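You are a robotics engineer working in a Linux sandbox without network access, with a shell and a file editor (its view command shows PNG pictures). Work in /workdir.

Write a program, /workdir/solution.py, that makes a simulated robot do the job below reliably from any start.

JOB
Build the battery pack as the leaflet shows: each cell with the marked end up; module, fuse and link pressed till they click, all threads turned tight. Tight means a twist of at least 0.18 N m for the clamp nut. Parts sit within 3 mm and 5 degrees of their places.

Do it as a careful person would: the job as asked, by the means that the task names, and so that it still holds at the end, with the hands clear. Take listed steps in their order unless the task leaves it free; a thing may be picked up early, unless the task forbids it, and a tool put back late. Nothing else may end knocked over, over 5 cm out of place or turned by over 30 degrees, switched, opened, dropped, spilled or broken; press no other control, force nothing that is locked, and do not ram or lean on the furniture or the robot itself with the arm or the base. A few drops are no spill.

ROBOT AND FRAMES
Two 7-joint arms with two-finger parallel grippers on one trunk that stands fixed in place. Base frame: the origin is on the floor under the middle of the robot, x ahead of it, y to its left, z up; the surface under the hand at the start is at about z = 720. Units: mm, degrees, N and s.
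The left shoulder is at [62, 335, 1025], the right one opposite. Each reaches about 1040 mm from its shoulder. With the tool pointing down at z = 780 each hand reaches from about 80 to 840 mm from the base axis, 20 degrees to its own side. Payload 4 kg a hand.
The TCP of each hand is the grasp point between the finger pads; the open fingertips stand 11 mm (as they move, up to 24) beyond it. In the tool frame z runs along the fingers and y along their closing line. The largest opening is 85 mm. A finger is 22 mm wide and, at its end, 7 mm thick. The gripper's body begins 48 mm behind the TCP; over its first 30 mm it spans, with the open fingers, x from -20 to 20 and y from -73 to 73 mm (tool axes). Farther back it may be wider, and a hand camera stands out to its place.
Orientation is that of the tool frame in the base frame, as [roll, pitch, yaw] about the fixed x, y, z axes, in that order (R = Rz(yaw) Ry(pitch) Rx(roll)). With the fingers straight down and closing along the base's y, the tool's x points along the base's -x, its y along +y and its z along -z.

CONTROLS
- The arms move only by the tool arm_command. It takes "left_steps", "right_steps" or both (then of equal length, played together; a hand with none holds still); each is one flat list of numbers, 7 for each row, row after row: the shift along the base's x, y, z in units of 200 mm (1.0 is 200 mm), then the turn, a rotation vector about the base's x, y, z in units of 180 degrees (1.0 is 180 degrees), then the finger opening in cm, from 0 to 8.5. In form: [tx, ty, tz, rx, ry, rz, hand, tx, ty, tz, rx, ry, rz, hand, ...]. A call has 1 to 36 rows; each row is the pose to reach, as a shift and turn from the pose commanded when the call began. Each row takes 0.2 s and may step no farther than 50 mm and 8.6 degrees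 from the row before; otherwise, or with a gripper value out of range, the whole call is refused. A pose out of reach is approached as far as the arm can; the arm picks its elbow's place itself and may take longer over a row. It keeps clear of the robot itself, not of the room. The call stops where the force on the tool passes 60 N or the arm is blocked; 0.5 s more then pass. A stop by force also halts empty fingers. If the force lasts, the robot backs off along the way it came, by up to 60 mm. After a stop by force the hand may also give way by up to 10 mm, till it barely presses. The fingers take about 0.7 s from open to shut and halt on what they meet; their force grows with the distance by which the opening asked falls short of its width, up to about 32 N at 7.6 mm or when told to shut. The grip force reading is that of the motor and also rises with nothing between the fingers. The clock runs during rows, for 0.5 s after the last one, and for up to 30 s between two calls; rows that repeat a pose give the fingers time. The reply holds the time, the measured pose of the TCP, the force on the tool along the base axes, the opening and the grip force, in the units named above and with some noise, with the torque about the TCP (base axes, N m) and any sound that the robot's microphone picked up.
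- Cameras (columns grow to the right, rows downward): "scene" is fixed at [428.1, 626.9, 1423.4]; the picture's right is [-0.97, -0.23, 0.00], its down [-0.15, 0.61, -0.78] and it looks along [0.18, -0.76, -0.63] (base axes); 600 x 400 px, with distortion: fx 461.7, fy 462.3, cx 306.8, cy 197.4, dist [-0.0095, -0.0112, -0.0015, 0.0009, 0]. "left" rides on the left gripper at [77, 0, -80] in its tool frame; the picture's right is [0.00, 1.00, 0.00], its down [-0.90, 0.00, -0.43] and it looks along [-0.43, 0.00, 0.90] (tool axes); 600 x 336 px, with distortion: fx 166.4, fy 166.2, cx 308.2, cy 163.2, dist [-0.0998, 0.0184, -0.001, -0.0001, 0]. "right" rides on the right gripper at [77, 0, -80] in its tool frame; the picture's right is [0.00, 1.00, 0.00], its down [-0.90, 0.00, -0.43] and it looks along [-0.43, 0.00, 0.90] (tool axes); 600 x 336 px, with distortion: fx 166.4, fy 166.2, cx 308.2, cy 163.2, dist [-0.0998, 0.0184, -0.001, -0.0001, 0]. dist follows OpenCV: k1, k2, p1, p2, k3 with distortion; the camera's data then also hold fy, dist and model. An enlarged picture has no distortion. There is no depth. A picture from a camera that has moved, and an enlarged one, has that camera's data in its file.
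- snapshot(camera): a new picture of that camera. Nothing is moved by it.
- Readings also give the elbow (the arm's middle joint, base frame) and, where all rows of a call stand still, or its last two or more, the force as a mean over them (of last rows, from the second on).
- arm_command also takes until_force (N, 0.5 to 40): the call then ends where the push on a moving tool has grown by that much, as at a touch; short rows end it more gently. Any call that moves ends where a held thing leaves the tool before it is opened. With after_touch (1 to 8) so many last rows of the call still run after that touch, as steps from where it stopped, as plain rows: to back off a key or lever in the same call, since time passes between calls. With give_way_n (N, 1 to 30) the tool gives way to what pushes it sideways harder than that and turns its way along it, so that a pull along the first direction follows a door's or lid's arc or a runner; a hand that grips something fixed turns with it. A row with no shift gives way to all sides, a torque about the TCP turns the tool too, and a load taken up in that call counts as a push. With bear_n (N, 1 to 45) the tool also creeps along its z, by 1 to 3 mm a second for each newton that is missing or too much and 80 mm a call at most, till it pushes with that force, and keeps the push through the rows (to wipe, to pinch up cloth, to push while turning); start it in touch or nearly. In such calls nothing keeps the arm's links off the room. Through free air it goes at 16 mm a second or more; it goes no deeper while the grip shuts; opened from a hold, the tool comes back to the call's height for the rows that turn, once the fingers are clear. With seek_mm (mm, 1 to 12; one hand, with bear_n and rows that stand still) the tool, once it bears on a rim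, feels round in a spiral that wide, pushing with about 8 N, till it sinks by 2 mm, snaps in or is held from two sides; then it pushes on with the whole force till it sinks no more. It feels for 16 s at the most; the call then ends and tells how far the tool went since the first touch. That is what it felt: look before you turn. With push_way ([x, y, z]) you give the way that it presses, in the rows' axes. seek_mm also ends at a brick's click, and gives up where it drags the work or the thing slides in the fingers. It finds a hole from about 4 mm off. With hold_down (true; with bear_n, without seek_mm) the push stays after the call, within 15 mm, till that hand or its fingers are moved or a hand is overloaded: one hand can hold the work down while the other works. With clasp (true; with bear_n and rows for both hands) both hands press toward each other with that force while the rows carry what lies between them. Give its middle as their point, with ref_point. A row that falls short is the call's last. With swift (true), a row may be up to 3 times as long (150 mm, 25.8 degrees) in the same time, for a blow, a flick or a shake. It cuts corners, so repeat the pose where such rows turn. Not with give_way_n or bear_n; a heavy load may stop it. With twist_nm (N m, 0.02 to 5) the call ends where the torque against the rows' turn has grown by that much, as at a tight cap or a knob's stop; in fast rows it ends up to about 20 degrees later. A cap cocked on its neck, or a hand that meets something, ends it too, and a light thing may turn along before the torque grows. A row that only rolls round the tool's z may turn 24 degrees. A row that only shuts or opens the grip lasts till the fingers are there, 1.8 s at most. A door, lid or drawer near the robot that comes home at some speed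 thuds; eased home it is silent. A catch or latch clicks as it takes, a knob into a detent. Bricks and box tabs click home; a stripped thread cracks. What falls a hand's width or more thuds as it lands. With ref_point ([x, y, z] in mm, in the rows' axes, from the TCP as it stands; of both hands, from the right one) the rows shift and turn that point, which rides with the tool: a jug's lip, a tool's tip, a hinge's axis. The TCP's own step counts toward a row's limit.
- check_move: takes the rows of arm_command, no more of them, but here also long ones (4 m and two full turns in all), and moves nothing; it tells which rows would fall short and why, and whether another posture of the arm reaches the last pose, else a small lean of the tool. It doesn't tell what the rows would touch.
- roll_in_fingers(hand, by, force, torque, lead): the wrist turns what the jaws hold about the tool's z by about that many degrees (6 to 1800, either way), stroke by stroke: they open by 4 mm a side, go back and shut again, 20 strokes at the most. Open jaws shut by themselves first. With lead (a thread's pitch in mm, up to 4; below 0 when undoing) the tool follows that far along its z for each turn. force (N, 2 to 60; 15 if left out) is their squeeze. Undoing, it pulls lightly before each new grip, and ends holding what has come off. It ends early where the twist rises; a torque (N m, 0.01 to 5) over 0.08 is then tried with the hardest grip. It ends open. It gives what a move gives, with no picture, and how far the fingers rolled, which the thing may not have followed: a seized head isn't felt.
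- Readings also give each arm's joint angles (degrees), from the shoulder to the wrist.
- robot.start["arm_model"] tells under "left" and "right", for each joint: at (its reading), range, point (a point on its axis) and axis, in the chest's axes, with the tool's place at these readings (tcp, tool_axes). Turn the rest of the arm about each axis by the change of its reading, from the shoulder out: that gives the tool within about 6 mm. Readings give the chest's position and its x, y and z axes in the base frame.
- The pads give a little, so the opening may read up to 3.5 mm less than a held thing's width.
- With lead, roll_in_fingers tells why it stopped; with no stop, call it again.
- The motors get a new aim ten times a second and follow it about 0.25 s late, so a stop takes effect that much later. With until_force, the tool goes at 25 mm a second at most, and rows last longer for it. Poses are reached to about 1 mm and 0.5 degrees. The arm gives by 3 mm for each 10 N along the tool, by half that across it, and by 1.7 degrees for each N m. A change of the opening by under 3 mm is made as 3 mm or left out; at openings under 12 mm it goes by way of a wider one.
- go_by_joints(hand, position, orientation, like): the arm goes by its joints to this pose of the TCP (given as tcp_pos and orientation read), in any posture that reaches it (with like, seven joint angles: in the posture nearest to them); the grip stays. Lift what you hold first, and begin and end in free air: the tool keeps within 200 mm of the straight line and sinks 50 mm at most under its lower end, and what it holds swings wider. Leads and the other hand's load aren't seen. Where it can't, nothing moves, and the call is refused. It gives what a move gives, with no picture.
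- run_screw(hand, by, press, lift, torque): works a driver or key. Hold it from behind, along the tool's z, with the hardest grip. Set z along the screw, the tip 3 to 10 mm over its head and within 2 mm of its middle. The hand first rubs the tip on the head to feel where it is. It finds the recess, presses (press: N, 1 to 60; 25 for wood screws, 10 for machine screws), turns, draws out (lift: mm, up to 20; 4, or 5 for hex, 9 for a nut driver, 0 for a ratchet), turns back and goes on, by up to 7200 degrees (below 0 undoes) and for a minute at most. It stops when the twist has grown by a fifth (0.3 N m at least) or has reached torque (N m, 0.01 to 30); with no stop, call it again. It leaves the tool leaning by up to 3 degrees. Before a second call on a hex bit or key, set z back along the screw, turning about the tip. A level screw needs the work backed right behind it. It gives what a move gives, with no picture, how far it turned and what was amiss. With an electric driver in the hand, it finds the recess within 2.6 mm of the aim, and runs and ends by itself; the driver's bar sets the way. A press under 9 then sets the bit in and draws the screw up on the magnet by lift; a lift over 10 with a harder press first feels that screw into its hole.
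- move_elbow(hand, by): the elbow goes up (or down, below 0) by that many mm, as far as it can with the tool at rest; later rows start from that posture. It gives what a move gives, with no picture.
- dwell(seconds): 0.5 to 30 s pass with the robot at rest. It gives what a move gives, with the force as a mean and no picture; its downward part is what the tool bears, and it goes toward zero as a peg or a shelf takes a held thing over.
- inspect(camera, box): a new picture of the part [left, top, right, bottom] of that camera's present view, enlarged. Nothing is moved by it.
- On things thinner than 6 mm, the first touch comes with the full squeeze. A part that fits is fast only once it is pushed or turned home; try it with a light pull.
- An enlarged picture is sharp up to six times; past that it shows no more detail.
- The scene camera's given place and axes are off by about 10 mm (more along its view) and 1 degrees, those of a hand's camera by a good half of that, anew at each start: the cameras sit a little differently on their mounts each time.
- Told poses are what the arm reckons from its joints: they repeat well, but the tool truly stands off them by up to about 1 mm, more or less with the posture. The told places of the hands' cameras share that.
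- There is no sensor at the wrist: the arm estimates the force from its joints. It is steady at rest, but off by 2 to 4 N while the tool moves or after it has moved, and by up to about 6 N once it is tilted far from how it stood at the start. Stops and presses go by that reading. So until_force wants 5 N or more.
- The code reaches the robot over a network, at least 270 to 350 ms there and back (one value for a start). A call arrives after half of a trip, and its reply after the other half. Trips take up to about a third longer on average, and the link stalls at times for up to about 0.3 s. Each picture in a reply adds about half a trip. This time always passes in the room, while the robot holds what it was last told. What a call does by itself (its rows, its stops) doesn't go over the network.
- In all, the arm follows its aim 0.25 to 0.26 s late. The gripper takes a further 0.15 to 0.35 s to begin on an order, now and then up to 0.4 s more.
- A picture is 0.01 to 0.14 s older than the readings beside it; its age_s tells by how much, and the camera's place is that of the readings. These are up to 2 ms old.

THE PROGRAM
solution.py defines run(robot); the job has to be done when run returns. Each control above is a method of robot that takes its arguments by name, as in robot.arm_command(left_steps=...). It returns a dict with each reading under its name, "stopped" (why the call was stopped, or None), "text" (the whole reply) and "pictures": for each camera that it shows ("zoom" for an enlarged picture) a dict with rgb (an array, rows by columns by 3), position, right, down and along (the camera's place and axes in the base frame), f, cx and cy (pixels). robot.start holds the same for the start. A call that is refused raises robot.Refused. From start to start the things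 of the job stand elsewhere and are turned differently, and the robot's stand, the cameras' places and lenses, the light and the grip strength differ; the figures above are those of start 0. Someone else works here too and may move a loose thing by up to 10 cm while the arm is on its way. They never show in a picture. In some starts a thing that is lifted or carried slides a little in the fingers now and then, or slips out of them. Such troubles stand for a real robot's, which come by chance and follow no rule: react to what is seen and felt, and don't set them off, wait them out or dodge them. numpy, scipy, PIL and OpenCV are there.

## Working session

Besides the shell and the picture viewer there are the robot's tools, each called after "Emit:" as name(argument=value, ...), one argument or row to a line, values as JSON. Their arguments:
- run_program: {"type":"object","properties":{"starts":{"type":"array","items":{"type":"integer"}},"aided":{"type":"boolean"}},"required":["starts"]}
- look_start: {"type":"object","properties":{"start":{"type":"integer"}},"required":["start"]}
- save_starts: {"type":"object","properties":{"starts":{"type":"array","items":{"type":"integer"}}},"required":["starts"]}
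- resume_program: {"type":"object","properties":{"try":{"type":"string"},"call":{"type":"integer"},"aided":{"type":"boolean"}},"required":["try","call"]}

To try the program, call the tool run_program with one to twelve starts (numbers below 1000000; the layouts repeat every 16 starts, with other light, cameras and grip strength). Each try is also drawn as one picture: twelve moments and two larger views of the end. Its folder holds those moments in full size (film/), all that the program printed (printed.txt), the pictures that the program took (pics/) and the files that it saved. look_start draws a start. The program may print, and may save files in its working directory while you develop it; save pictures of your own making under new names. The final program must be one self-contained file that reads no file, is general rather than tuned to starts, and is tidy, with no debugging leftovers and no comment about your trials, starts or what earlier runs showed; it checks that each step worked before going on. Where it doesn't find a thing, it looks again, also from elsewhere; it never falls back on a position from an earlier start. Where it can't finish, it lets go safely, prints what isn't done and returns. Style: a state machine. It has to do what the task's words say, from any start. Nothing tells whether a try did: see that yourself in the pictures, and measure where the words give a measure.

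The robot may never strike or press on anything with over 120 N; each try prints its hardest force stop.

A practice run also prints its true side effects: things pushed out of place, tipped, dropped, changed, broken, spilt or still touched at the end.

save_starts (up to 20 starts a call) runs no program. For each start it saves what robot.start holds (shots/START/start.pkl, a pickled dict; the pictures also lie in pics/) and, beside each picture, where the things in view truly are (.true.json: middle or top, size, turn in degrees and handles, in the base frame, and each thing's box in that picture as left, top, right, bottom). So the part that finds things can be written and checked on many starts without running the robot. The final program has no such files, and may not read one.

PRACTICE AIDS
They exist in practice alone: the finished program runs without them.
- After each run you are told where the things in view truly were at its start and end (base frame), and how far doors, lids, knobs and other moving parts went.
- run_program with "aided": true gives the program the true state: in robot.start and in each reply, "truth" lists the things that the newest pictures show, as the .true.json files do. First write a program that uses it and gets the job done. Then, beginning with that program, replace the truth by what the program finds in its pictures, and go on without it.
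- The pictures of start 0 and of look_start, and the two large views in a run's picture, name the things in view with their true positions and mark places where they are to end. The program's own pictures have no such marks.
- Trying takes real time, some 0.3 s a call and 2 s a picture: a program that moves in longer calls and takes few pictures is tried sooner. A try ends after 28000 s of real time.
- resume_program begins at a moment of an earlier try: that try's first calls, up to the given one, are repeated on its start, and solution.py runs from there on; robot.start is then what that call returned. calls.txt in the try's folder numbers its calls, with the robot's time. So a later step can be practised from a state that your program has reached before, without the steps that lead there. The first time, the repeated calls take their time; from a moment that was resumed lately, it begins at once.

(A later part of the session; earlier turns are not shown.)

View /workdir/v/a.png

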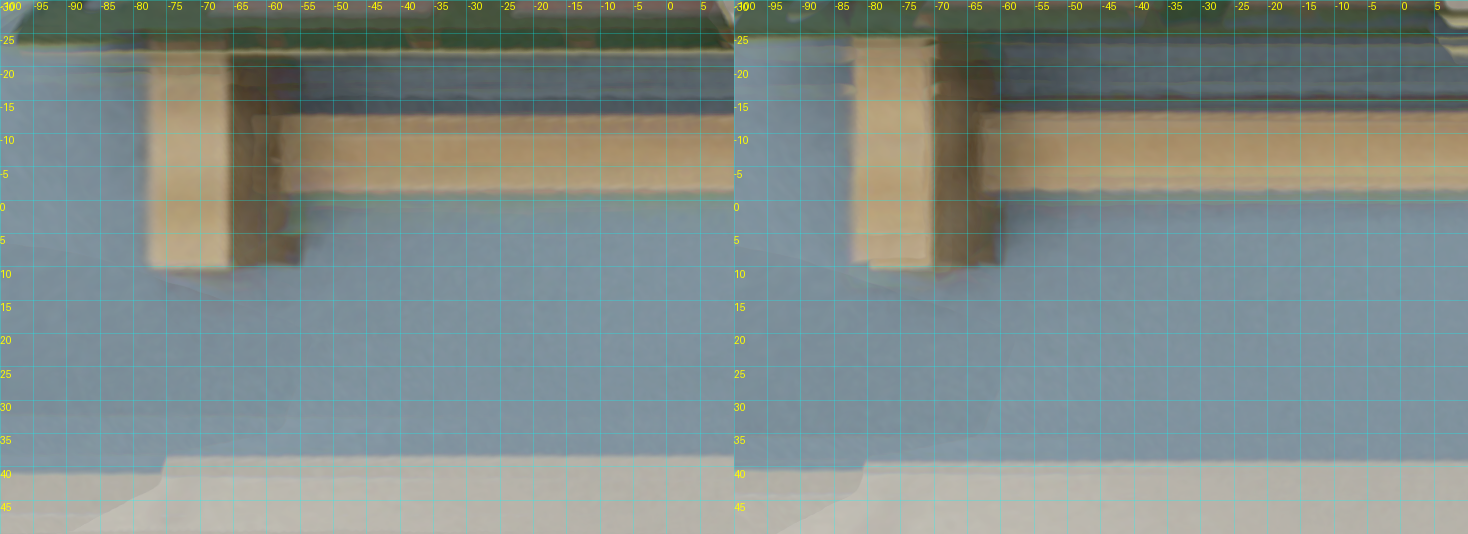

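```bash
cd /workdir; ls; cat tools/exp2.py
```

```text
pics
runs
shots
solution.py
start0
tools
v
import numpy as np, time, pickle, os
from scipy.spatial.transform import Rotation as Rot
np.set_printoptions(precision=1,suppress=True,linewidth=200)
def Rz(a): return Rot.from_euler('z',a,degrees=True).as_matrix()
def Ry(a): return Rot.from_euler('y',a,degrees=True).as_matrix()
def Rx(a): return Rot.from_euler('x',a,degrees=True).as_matrix()
DOWN=np.diag([-1.,1.,-1.]); UP=np.array([0,0,1.])
def ori(y,l=0,r=0): return Rz(y)@Ry(-l)@Rx(r)@DOWN
def ang(R):
    y,p,r=Rot.from_matrix(R@DOWN).as_euler('ZYX',degrees=True); return np.array([y,-p,r])
def tip(w): return 11+13*np.sqrt(max(0,1-(w/85)**2))
class H:
    def __init__(s,x,n):
        s.x=x; s.n=n; s.r=x.r; s.side=1 if n=='left' else -1; s.sync(); s.w=min(85,x.last[n+'_width'])
    def g(s,k): return s.x.last[s.n+'_'+k]
    def pose(s): return np.array(s.g('tcp_pos')),Rot.from_euler('xyz',s.g('orientation'),degrees=True).as_matrix()
    def sync(s): s.p,s.R=s.pose()
    def ang(s,p,R):
        a=ang(R); w=p-310*R[:,2]; az=np.degrees(np.arctan2(w[1]-335*s.side,w[0]-62))
        a[0]=az+s.side*((s.side*(a[0]-az)+30)%360-30); return a
    def rows(s,p,R,step,hold):
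        a0,a1=s.ang(s.p,s.R),s.ang(p,R)
        n=max(1,int(np.ceil(max(np.linalg.norm(p-s.p)/step,np.linalg.norm(a1-a0)/7))))
        return [(s.p+(p-s.p)*i/n,ori(*(a0+(a1-a0)*i/n))) for i in list(range(1,n+1))+[n]*hold]
    def flat(s,rows): return [float(v) for p,R in rows for v in (*(p-s.p)/200,*Rot.from_matrix(R@s.R.T).as_rotvec()/np.pi,s.w/10)]
    def show(s,tag):
        r=s.x.last; p,R=s.pose(); extra=[l for l in r['text'].split('\n') if not l.startswith(('left','right','time_s','chest'))]
        print(tag,s.n[0],p,'err',p-s.p,'rot%.1f'%np.degrees(Rot.from_matrix(R@s.R.T).magnitude()),'F',s.g('force'),'w',s.g('width'),'J',np.round(s.g('joint angles')).astype(int),'t',r['time_s'],'#',s.x.n,r['stopped'] or '',extra or '')
    def go(s,p=None,R=None,w=None,step=40,hold=0,**k):
        p=s.p if p is None else np.array(p,float); R=s.R if R is None else R
        if w is not None: s.w=w
        rows=s.rows(p,R,step,hold)
        while rows:
            c=20 if len(rows)>20 and np.linalg.norm(s.ang(*rows[-1])-s.ang(s.p,s.R))>140 else 36
            part,rows=rows[:c],rows[c:]
            s.x.call('arm_command',**{s.n+'_steps':s.flat(part)},**k); s.p,s.R=part[-1]
            if s.x.last['stopped']: break
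        s.show('go')
        if s.x.last['stopped'] or 'bear_n' in k or np.linalg.norm(s.pose()[0]-s.p)>6: s.sync()
        return s.x.last
    def by(s,d,**k): return s.go(s.p+np.array(d),**k)
    def grip(s,w): return s.go(w=w,hold=3)
    def do(s,f,**k):
        s.x.call(f,hand=s.n,**k); s.show(f); s.sync()
    def zat(s,P,k):
        p,R=s.pose(); o=p+R@np.array([77,0,-80.]); C=R@np.array([[0,1,0],[-.903,0,-.43],[-.43,0,.903]]).T
        d=C.T@(np.array(P)-o); x,y=d[:2]/d[2]; r2=x*x+y*y; g=1-.1*r2+.018*r2*r2
        u=np.clip(308+166*x*g,300/k,600-300/k); v=np.clip(163+166*y*g,168/k,336-168/k)
        return s.x.zoom(s.n,[u-300/k,v-168/k,u+300/k,v+168/k])
    def view(s,P,R,dist,k,off=0):
        d=R@Ry(-off)@np.array([-.43,0,.903])
        s.go(np.array(P)-dist*d-R@np.array([77,0,-80.]),R); return s.zat(P,k)
class X:
    def __init__(s,robot):
        s.r=robot; s.last=robot.start; s.n=0; s.log=[]; s.L=H(s,'left'); s.R=H(s,'right')
    def call(s,f,**k): s.n+=1; s.last=getattr(s.r,f)(**k); return s.last
    def zoom(s,cam,box):
        s.n+=1; r=s.r.inspect(camera=cam,box=[float(b) for b in box]); z=r['pictures']['zoom']; s.truth=r.get('truth')
        s.log.append(dict(cam=cam,box=box,pic=z,truth=s.truth,last={k:v for k,v in s.last.items() if k not in('pictures','truth','text','arm_model')})); return z
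    def scene(s,P,k):
        c=s.r.start['pictures']['scene'] if 'scene' in s.r.start['pictures'] else s.r.snapshot(camera='scene')['pictures']['scene']; d=np.array(P)-c['position']
        u=c['cx']+c['f']*(d@c['right'])/(d@c['along']); v=c['cy']+c['f']*(d@c['down'])/(d@c['along'])
        u=np.clip(u,300/k,600-300/k); v=np.clip(v,200/k,400-200/k)
        return s.zoom('scene',[u-300/k,v-200/k,u+300/k,v+200/k])
    def save(s): pickle.dump(s.log,open('log.pkl','wb'))
    def things(s,name): return [t for t in s.r.start['truth'] if t['name']==name]
    def tell(s,name):
        for t in s.truth:
            if t['name']==name: print('   truth',name,t['centre'],t['yaw'],t['tilt'],t['foot_top_z'])
```

```bash
cd /workdir; cat tools/geo.py; cat tools/mont.py; ls tools runs shots/0 shots/0/*; cat shots/0/pics/*scene.true.json 2>/dev/null | head -150
```

```text
import numpy as np, cv2, pickle
from scipy.spatial.transform import Rotation as Rot
from scipy.optimize import least_squares
from PIL import Image, ImageDraw
def Rz(a): return Rot.from_euler('z',a,degrees=True).as_matrix()
class Cam:
    def __init__(s,pic,corr=np.zeros(6)):
        s.pic=pic; s.rgb=pic['rgb']; s.f=pic['f']; s.cx=pic['cx']; s.cy=pic['cy']
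        C=np.array([pic['right'],pic['down'],pic['along']]).T
        U,_,V=np.linalg.svd(C); C=U@V
        s.o=np.array(pic['position'])+C@corr[:3]; s.C=C@Rot.from_rotvec(corr[3:6],degrees=True).as_matrix()
        if len(corr)>6: s.f=s.f*(1+corr[6])
    def proj(s,P):
        d=(np.asarray(P,float)-s.o)@s.C
        return np.stack([s.cx+s.f*d[...,0]/d[...,2],s.cy+s.f*d[...,1]/d[...,2]],-1)
    def ray(s,uv):
        uv=np.asarray(uv,float)
        d=np.stack([(uv[...,0]-s.cx)/s.f,(uv[...,1]-s.cy)/s.f,np.ones(uv.shape[:-1])],-1)@s.C.T
        return d/np.linalg.norm(d,axis=-1,keepdims=True)
    def rect(s,o,a,b,ar,br,res):
        A,B=np.meshgrid(np.arange(ar[0],ar[1],res),np.arange(br[0],br[1],res))
        uv=s.proj(np.array(o)+A[...,None]*np.array(a)+B[...,None]*np.array(b)).astype(np.float32)
        return cv2.remap(s.rgb,uv[...,0],uv[...,1],cv2.INTER_CUBIC)
def grid(im,ar,br,res,step=10,lab=True):
    I=Image.fromarray(im); d=ImageDraw.Draw(I,'RGBA')
    for a in np.arange(np.ceil(ar[0]/step)*step,ar[1],step):
        x=(a-ar[0])/res; d.line([(x,0),(x,I.height)],fill=(0,255,255,70)); d.text((x+1,0),'%g'%a,fill=(255,255,0))
    for b in np.arange(np.ceil(br[0]/step)*step,br[1],step):
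        y=(b-br[0])/res; d.line([(0,y),(I.width,y)],fill=(0,255,255,70)); d.text((0,y+1),'%g'%b,fill=(255,255,0))
    return np.array(I)
import sys
from PIL import Image, ImageDraw
# mont.py out cols scale files...
out=sys.argv[1]; cols=int(sys.argv[2]); sc=float(sys.argv[3]); fs=sys.argv[4:]
ims=[Image.open(f).convert('RGB') for f in fs]
ims=[i.resize((int(i.width*sc),int(i.height*sc)),Image.LANCZOS) for i in ims]
w=max(i.width for i in ims); h=max(i.height for i in ims)
rows=(len(ims)+cols-1)//cols
M=Image.new('RGB',(w*cols,h*rows))
d=ImageDraw.Draw(M)
for k,i in enumerate(ims):
    M.paste(i,((k%cols)*w,(k//cols)*h))
    d.text(((k%cols)*w+3,(k//cols)*h+3),'/'.join(fs[k].split('/')[-3::2]),fill=(255,255,0))
M.save(out)
shots/0/start.pkl

runs:
002_start0
003_start0
004_start0
005_start13
006_start0
007_start14
008_start0
009_start0
010_start0

shots/0:
pics
start.pkl

shots/0/pics:
000_left.json
000_left.png
000_left.true.json
000_right.json
000_right.png
000_right.true.json
000_scene.json
000_scene.png
000_scene.true.json

tools:
exp2.py
exp_base.py
geo.py
meas.py
mont.py
x0_right.npy
{"time_s": 0.0, "things": [{"name": "pack cradle", "centre": [727.0, -100.0, 765.0], "size": [240.0, 90.0, 91.0], "yaw": -95.0, "tilt": 0, "foot_top_z": [720.0, 811.0], "box": [210, 161, 288, 261]}, {"name": "pack cell", "centre": [618.0, 236.0, 752.0], "size": [18.0, 18.0, 65.0], "yaw": 120.0, "tilt": 0, "foot_top_z": [720.0, 785.0], "box": [243, 334, 257, 365]}, {"name": "pack cell", "centre": [771.0, 178.0, 752.0], "size": [18.0, 18.0, 65.0], "yaw": -130.0, "tilt": 0, "foot_top_z": [720.0, 785.0], "box": [171, 290, 187, 319]}, {"name": "pack cell", "centre": [546.0, 215.0, 752.0], "size": [18.0, 18.0, 65.0], "yaw": -146.0, "tilt": 0, "foot_top_z": [720.0, 785.0], "box": [289, 331, 301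, 363]}, {"name": "pack cell", "centre": [715.0, 173.0, 758.0], "size": [18.0, 18.0, 65.0], "yaw": -90.0, "tilt": 180, "foot_top_z": [726.0, 791.0], "box": [201, 290, 216, 315]}, {"name": "pack cell", "centre": [613.0, 99.0, 752.0], "size": [18.0, 18.0, 65.0], "yaw": 98.0, "tilt": 0, "foot_top_z": [720.0, 785.0], "box": [270, 272, 281, 301]}, {"name": "pack cell", "centre": [715.0, 127.0, 758.0], "size": [18.0, 18.0, 65.0], "yaw": -90.0, "tilt": 180, "foot_top_z": [726.0, 791.0], "box": [211, 271, 225, 295]}, {"name": "pack cell", "centre": [588.0, 152.0, 752.0], "size": [18.0, 18.0, 65.0], "yaw": -79.0, "tilt": 0, "foot_top_z": [720.0, 785.0], "box": [275, 297, 287, 327]}, {"name": "pack cell", "centre": [772.0, 80.0, 752.0], "size": [18.0, 18.0, 65.0], "yaw": 18.0, "tilt": 0, "foot_top_z": [720.0, 785.0], "box": [193, 251, 207, 280]}, {"name": "cell clamp", "centre": [635.0, -100.0, 726.0], "size": [232.0, 27.0, 13.0], "yaw": -90.0, "tilt": 0, "foot_top_z": [720.0, 733.0], "box": [271, 191, 308, 262]}, {"name": "contact strip", "centre": [593.0, -80.0, 733.0], "size": [232.0, 26.0, 17.0], "yaw": 90.0, "tilt": 42, "foot_top_z": [718.0, 748.0], "box": [291, 198, 323, 275]}, {"name": "clamp nut", "centre": [545.0, -262.0, 727.0], "size": [26.0, 26.0, 15.0], "yaw": -126.0, "tilt": 0, "foot_top_z": [720.0, 735.0], "box": [338, 182, 348, 191]}, {"name": "clamp nut", "centre": [649.0, -423.0, 727.0], "size": [26.0, 26.0, 15.0], "yaw": -107.0, "tilt": 0, "foot_top_z": [720.0, 735.0], "box": [310, 142, 320, 151]}, {"name": "guard module", "centre": [774.0, -475.0, 729.0], "size": [46.0, 24.0, 18.0], "yaw": 175.0, "tilt": 0, "foot_top_z": [720.0, 738.0], "box": [269, 127, 286, 136]}, {"name": "pack fuse", "centre": [648.0, -316.0, 724.0], "size": [29.0, 9.0, 30.0], "yaw": 73.0,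 "tilt": 90, "foot_top_z": [720.0, 729.0], "box": [299, 165, 314, 174]}, {"name": "arming link", "centre": [578.0, -448.0, 726.0], "size": [22.0, 12.0, 31.0], "yaw": 50.0, "tilt": 90, "foot_top_z": [720.0, 732.0], "box": [336, 141, 348, 150]}]}
```

View /workdir/start0/pics/000_scene.png

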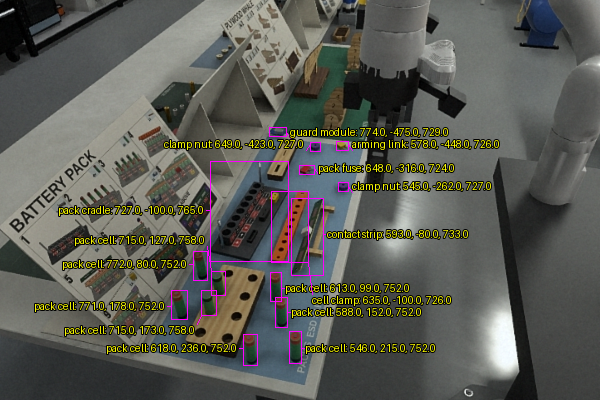

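```bash
cd /workdir; ls v runs/006_start0 runs/006_start0/pics | head -120; ls start0/pics; python3 -c "
import pickle
s=pickle.load(open('shots/0/start.pkl','rb'))
print(s.keys()); print(s['arm_model']); 
for k,p in s['pictures'].items(): print(k,{a:(b if a!='rgb' else b.shape) for a,b in p.items()})
print(s['text'][:1500])"
```

```text
runs/006_start0:
calls.txt
film
film.png
log.pkl
pics
printed.txt
solution.py

runs/006_start0/pics:
000_left.json
000_left.png
000_right.json
000_right.png
000_scene.json
000_scene.png
004_zoom.json
004_zoom.png
006_zoom.json
006_zoom.png
009_zoom.json
009_zoom.png
011_zoom.json
011_zoom.png
014_zoom.json
014_zoom.png
017_zoom.json
017_zoom.png
020_zoom.json
020_zoom.png
022_zoom.json
022_zoom.png
025_zoom.json
025_zoom.png
028_zoom.json
028_zoom.png
031_zoom.json
031_zoom.png
034_zoom.json
034_zoom.png
037_zoom.json
037_zoom.png
039_zoom.json
039_zoom.png
042_zoom.json
042_zoom.png
046_zoom.json
046_zoom.png
048_zoom.json
048_zoom.png
051_zoom.json
051_zoom.png
053_zoom.json
053_zoom.png
057_zoom.json
057_zoom.png
060_zoom.json
060_zoom.png
062_zoom.json
062_zoom.png
065_zoom.json
065_zoom.png
068_zoom.json
068_zoom.png
071_zoom.json
071_zoom.png
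074_zoom.json
074_zoom.png
076_zoom.json
076_zoom.png
079_zoom.json
079_zoom.png
081_zoom.json
081_zoom.png

v:
a.png
b.png
000_left.json
000_left.png
000_right.json
000_right.png
000_scene.json
000_scene.png
dict_keys(['stopped', 'text', 'time_s', 'left_tcp_pos', 'left_orientation', 'left_force', 'left_wrist_torque', 'left_width', 'left_grasp_force', 'left_joint angles', 'left_elbow', 'right_tcp_pos', 'right_orientation', 'right_force', 'right_wrist_torque', 'right_width', 'right_grasp_force', 'right_joint angles', 'right_elbow', 'chest position', 'chest axes', 'pictures', 'arm_model'])
{'left': {'at': [16.39, 22.16, -22.42, 78.31, 8.31, 81.1, 141.44], 'range': [[-175.0, 175.0], [-126.0, 126.0], [-175.0, 175.0], [2.0, 145.0], [-175.0, 175.0], [-117.0, 117.0], [-175.0, 175.0]], 'point': [[60.0, 330.0, -128.4], [61.5, 335.2, 0.0], [139.4, 318.9, 194.8], [211.8, 291.5, 390.6], [368.9, 157.9, 359.5], [450.6, 92.5, 343.2], [450.5, 92.1, 175.7]], 'axis': [[0.0, 0.0, -1.0], [0.2823, 0.9593, 0.0], [0.3619, -0.1065, 0.9261], [0.5998, 0.7871, -0.1439], [0.7722, -0.6165, -0.1537], [0.6238, 0.7816, -0.001], [0.0002, -0.0014, -1.0]], 'slides': [False, False, False, False, False, False, False], 'tcp': [450.5, 91.9, 33.7], 'tool_axes': [[-1.0, 0.0005, -0.0002], [0.0005, 1.0, -0.0014], [0.0002, -0.0014, -1.0]]}, 'right': {'at': [-31.95, 33.17, -71.64, 85.41, 31.49, 83.92, 139.88], 'range': [[-175.0, 175.0], [-126.0, 126.0], [-175.0, 175.0], [2.0, 145.0], [-175.0, 175.0], [-117.0, 117.0], [-175.0, 175.0]], 'point': [[60.0, -330.0, -128.4], [57.2, -334.6, 0.0], [151.5, -400.9, 176.1], [245.9, -457.4, 355.5], [401.2, -319.6, 337.0], [481.7, -251.6, 325.8], [481.8, -251.4, 158.4]], 'axis': [[0.0, 0.0, 1.0], [0.5292, 0.8485, 0.0], [-0.4643, 0.2896, -0.837], [-0.5073, 0.6877, 0.5193], [-0.7608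, -0.6404, 0.1049], [-0.644, 0.765, -0.0003], [-0.001, -0.0005, 1.0]], 'slides': [False, False, False, False, False, False, False], 'tcp': [481.9, -251.3, 16.3], 'tool_axes': [[-1.0, 0.0005, -0.001], [0.0005, 1.0, 0.0005], [0.001, 0.0005, -1.0]]}}
scene {'position': array([ 428.1,  626.9, 1423.4]), 'right': array([-0.973 , -0.2309,  0.    ]), 'down': array([-0.1452,  0.6119, -0.7775]), 'along': array([ 0.1795, -0.7565, -0.6289]), 'f': 461.7, 'cx': 306.8, 'cy': 197.4, 'fy': 462.3, 'dist': array([-0.0095, -0.0112, -0.0015,  0.0009,  0.    ]), 'model': 'radial', 'age_s': 0.051, 'rgb': (400, 600, 3)}
right {'position': array([ 405.2, -250.9, 1120. ]), 'right': array([0.0024, 1.    , 0.0016]), 'down': array([ 0.9029, -0.0028,  0.43  ]), 'along': array([ 4.300e-01,  5.000e-04, -9.029e-01]), 'f': 166.4, 'cx': 308.2, 'cy': 163.2, 'fy': 166.2, 'dist': array([-0.0998,  0.0184, -0.001 , -0.0001,  0.    ]), 'model': 'radial', 'age_s': 0.043, 'rgb': (336, 600, 3)}
left {'position': array([ 373.8,   93.3, 1139.3]), 'right': array([2.1e-03, 1.0e+00, 1.0e-04]), 'down': array([ 0.9031, -0.002 ,  0.4294]), 'along': array([ 4.294e-01, -8.000e-04, -9.031e-01]), 'f': 166.4, 'cx': 308.2, 'cy': 163.2, 'fy': 166.2, 'dist': array([-0.0998,  0.0184, -0.001 , -0.0001,  0.    ]), 'model': 'radial', 'age_s': 0.042, 'rgb': (336, 600, 3)}
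time_s: 0.0
left_tcp_pos: [450.5, 91.7, 1058.5]
left_orientation: [-179.9, 0.0, -180.0]
left_force: [0.0, 0.0, 0.0]
left_wrist_torque: [0.0, 0.0, 0.0]
left_width: 85.2
left_grasp_force: 0.0
left_joint angles: [16.4, 22.2, -22.4, 78.3, 8.3, 81.1, 141.4]
left_elbow: [211.8, 291.0, 1415.0]
right_tcp_pos: [482.0, -251.4, 1041.1]
right_orientation: [-180.0, 0.1, 180.0]
right_force: [0.0, 0.0, 0.0]
right_wrist_torque: [0.0, 0.0, 0.0]
right_width: 85.2
right_grasp_force: 0.1
right_joint angles: [-32.0, 33.2, -71.6, 85.4, 31.5, 83.9, 139.9]
right_elbow: [245.9, -457.0, 1380.0]
chest position: [-0.0, 0.1, 1024.8]
chest axes: [[1.0, -0.0002, 0.0], [0.0002, 1.0, 0.0], [0.0, 0.0, 1.0]]
```

```bash
cd /workdir; python3 - <<'E'
import pickle
L=pickle.load(open('runs/006_start0/log.pkl','rb'))
print([(i,l.get('name')) for i,l in enumerate(L)])
E
python3 tools/mont.py v/a.png 4 0.65 $(ls runs/006_start0/pics/*zoom.png | head -16); python3 tools/mont.py v/b.png 4 0.65 $(ls runs/006_start0/pics/*zoom.png | tail -14)
```

```text
[(0, 'cell clamp'), (1, 'cell clamp'), (2, 'cell clamp'), (3, 'cell clamp'), (4, 'cell clamp'), (5, 'contact strip'), (6, 'contact strip'), (7, 'contact strip'), (8, 'contact strip'), (9, 'contact strip'), (10, 'clamp nut'), (11, 'clamp nut'), (12, 'clamp nut'), (13, 'clamp nut'), (14, 'clamp nut'), (15, 'guard module'), (16, 'guard module'), (17, 'guard module'), (18, 'guard module'), (19, 'pack fuse'), (20, 'pack fuse'), (21, 'pack fuse'), (22, 'pack fuse'), (23, 'pack fuse'), (24, 'arming link'), (25, 'arming link'), (26, 'arming link'), (27, 'arming link'), (28, 'arming link')]
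```

View /workdir/v/a.png

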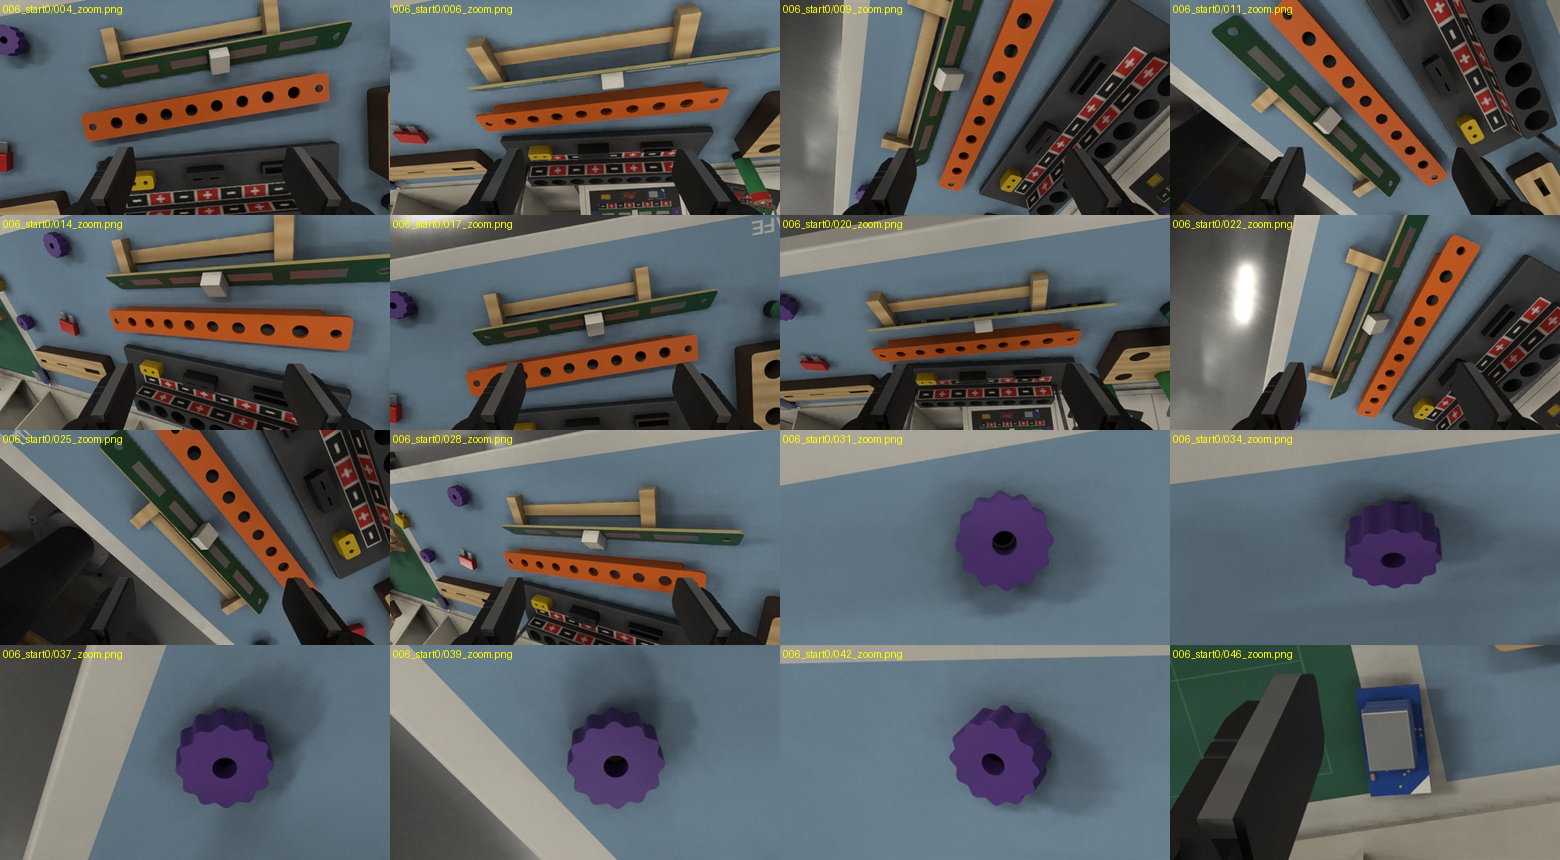

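View /workdir/v/b.png

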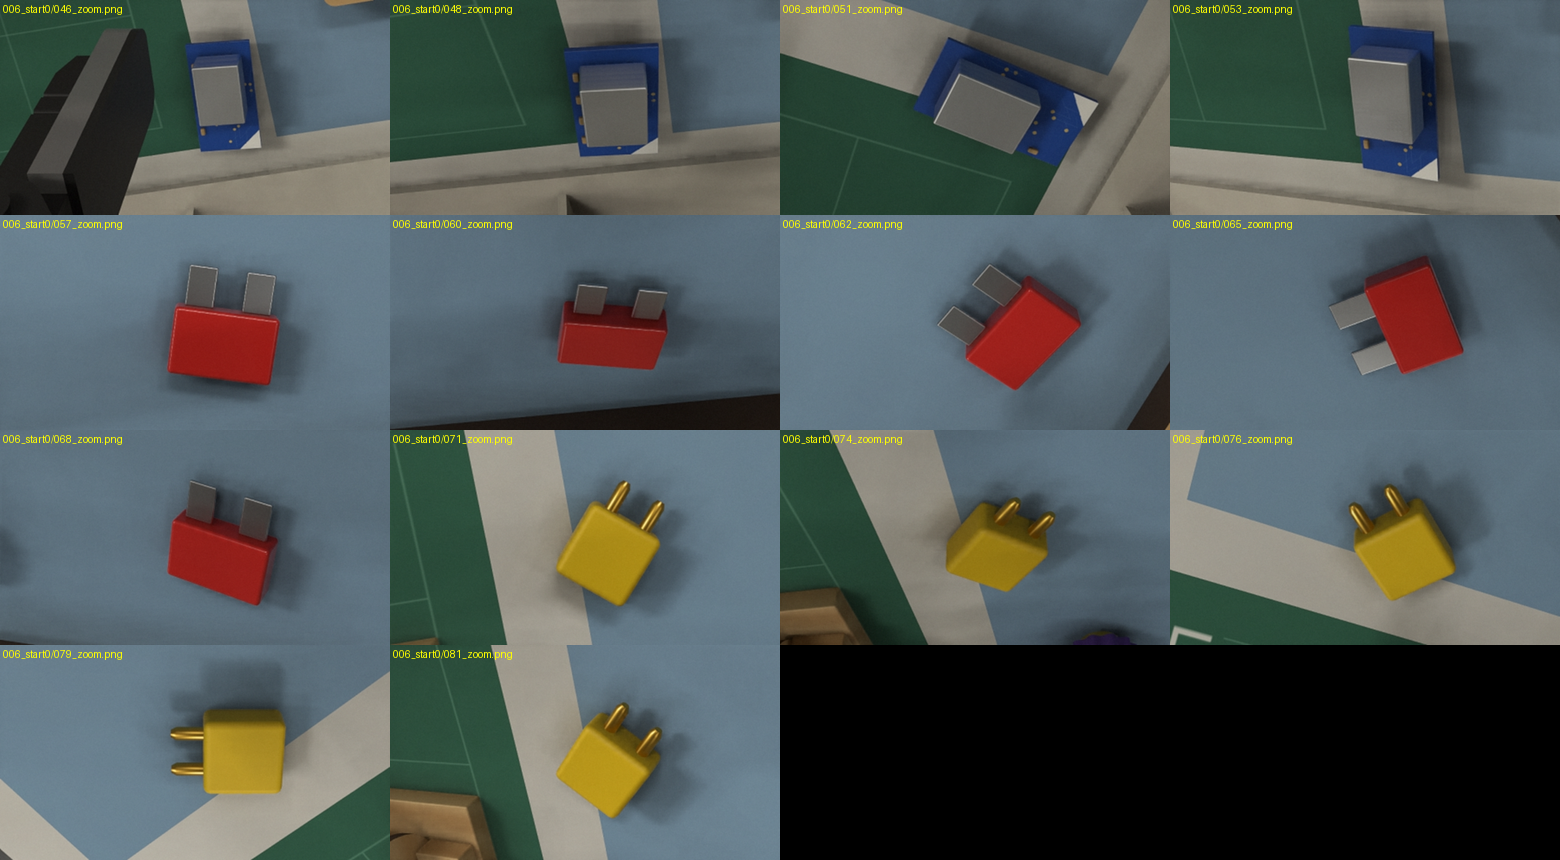

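```bash
cd /workdir; ls runs/002_start0/pics runs/003_start0/pics runs/004_start0/pics | grep -v json; python3 tools/mont.py v/a.png 3 0.85 $(ls runs/002_start0/pics/*zoom.png | head -12)
```

```text
runs/002_start0/pics:
000_left.png
000_right.png
000_scene.png
001_zoom.png
002_zoom.png
003_zoom.png
004_zoom.png
005_zoom.png
006_zoom.png
007_zoom.png
008_zoom.png

runs/003_start0/pics:
000_left.png
000_right.png
000_scene.png
006_right.png
007_zoom.png
008_right.png
009_zoom.png
010_right.png
011_zoom.png
013_right.png
014_zoom.png
016_right.png
017_zoom.png
019_right.png
020_zoom.png
021_right.png
022_zoom.png
026_right.png
027_zoom.png
030_right.png
031_zoom.png
033_right.png
034_zoom.png
037_right.png
038_zoom.png
040_right.png
041_zoom.png
044_right.png
045_zoom.png

runs/004_start0/pics:
000_left.png
000_right.png
000_scene.png
004_zoom.png
006_zoom.png
009_zoom.png
011_zoom.png
014_zoom.png
016_zoom.png
019_zoom.png
021_zoom.png
024_zoom.png
026_zoom.png
027_zoom.png
028_zoom.png
032_zoom.png
037_zoom.png
042_zoom.png
047_zoom.png
052_zoom.png
056_zoom.png
```

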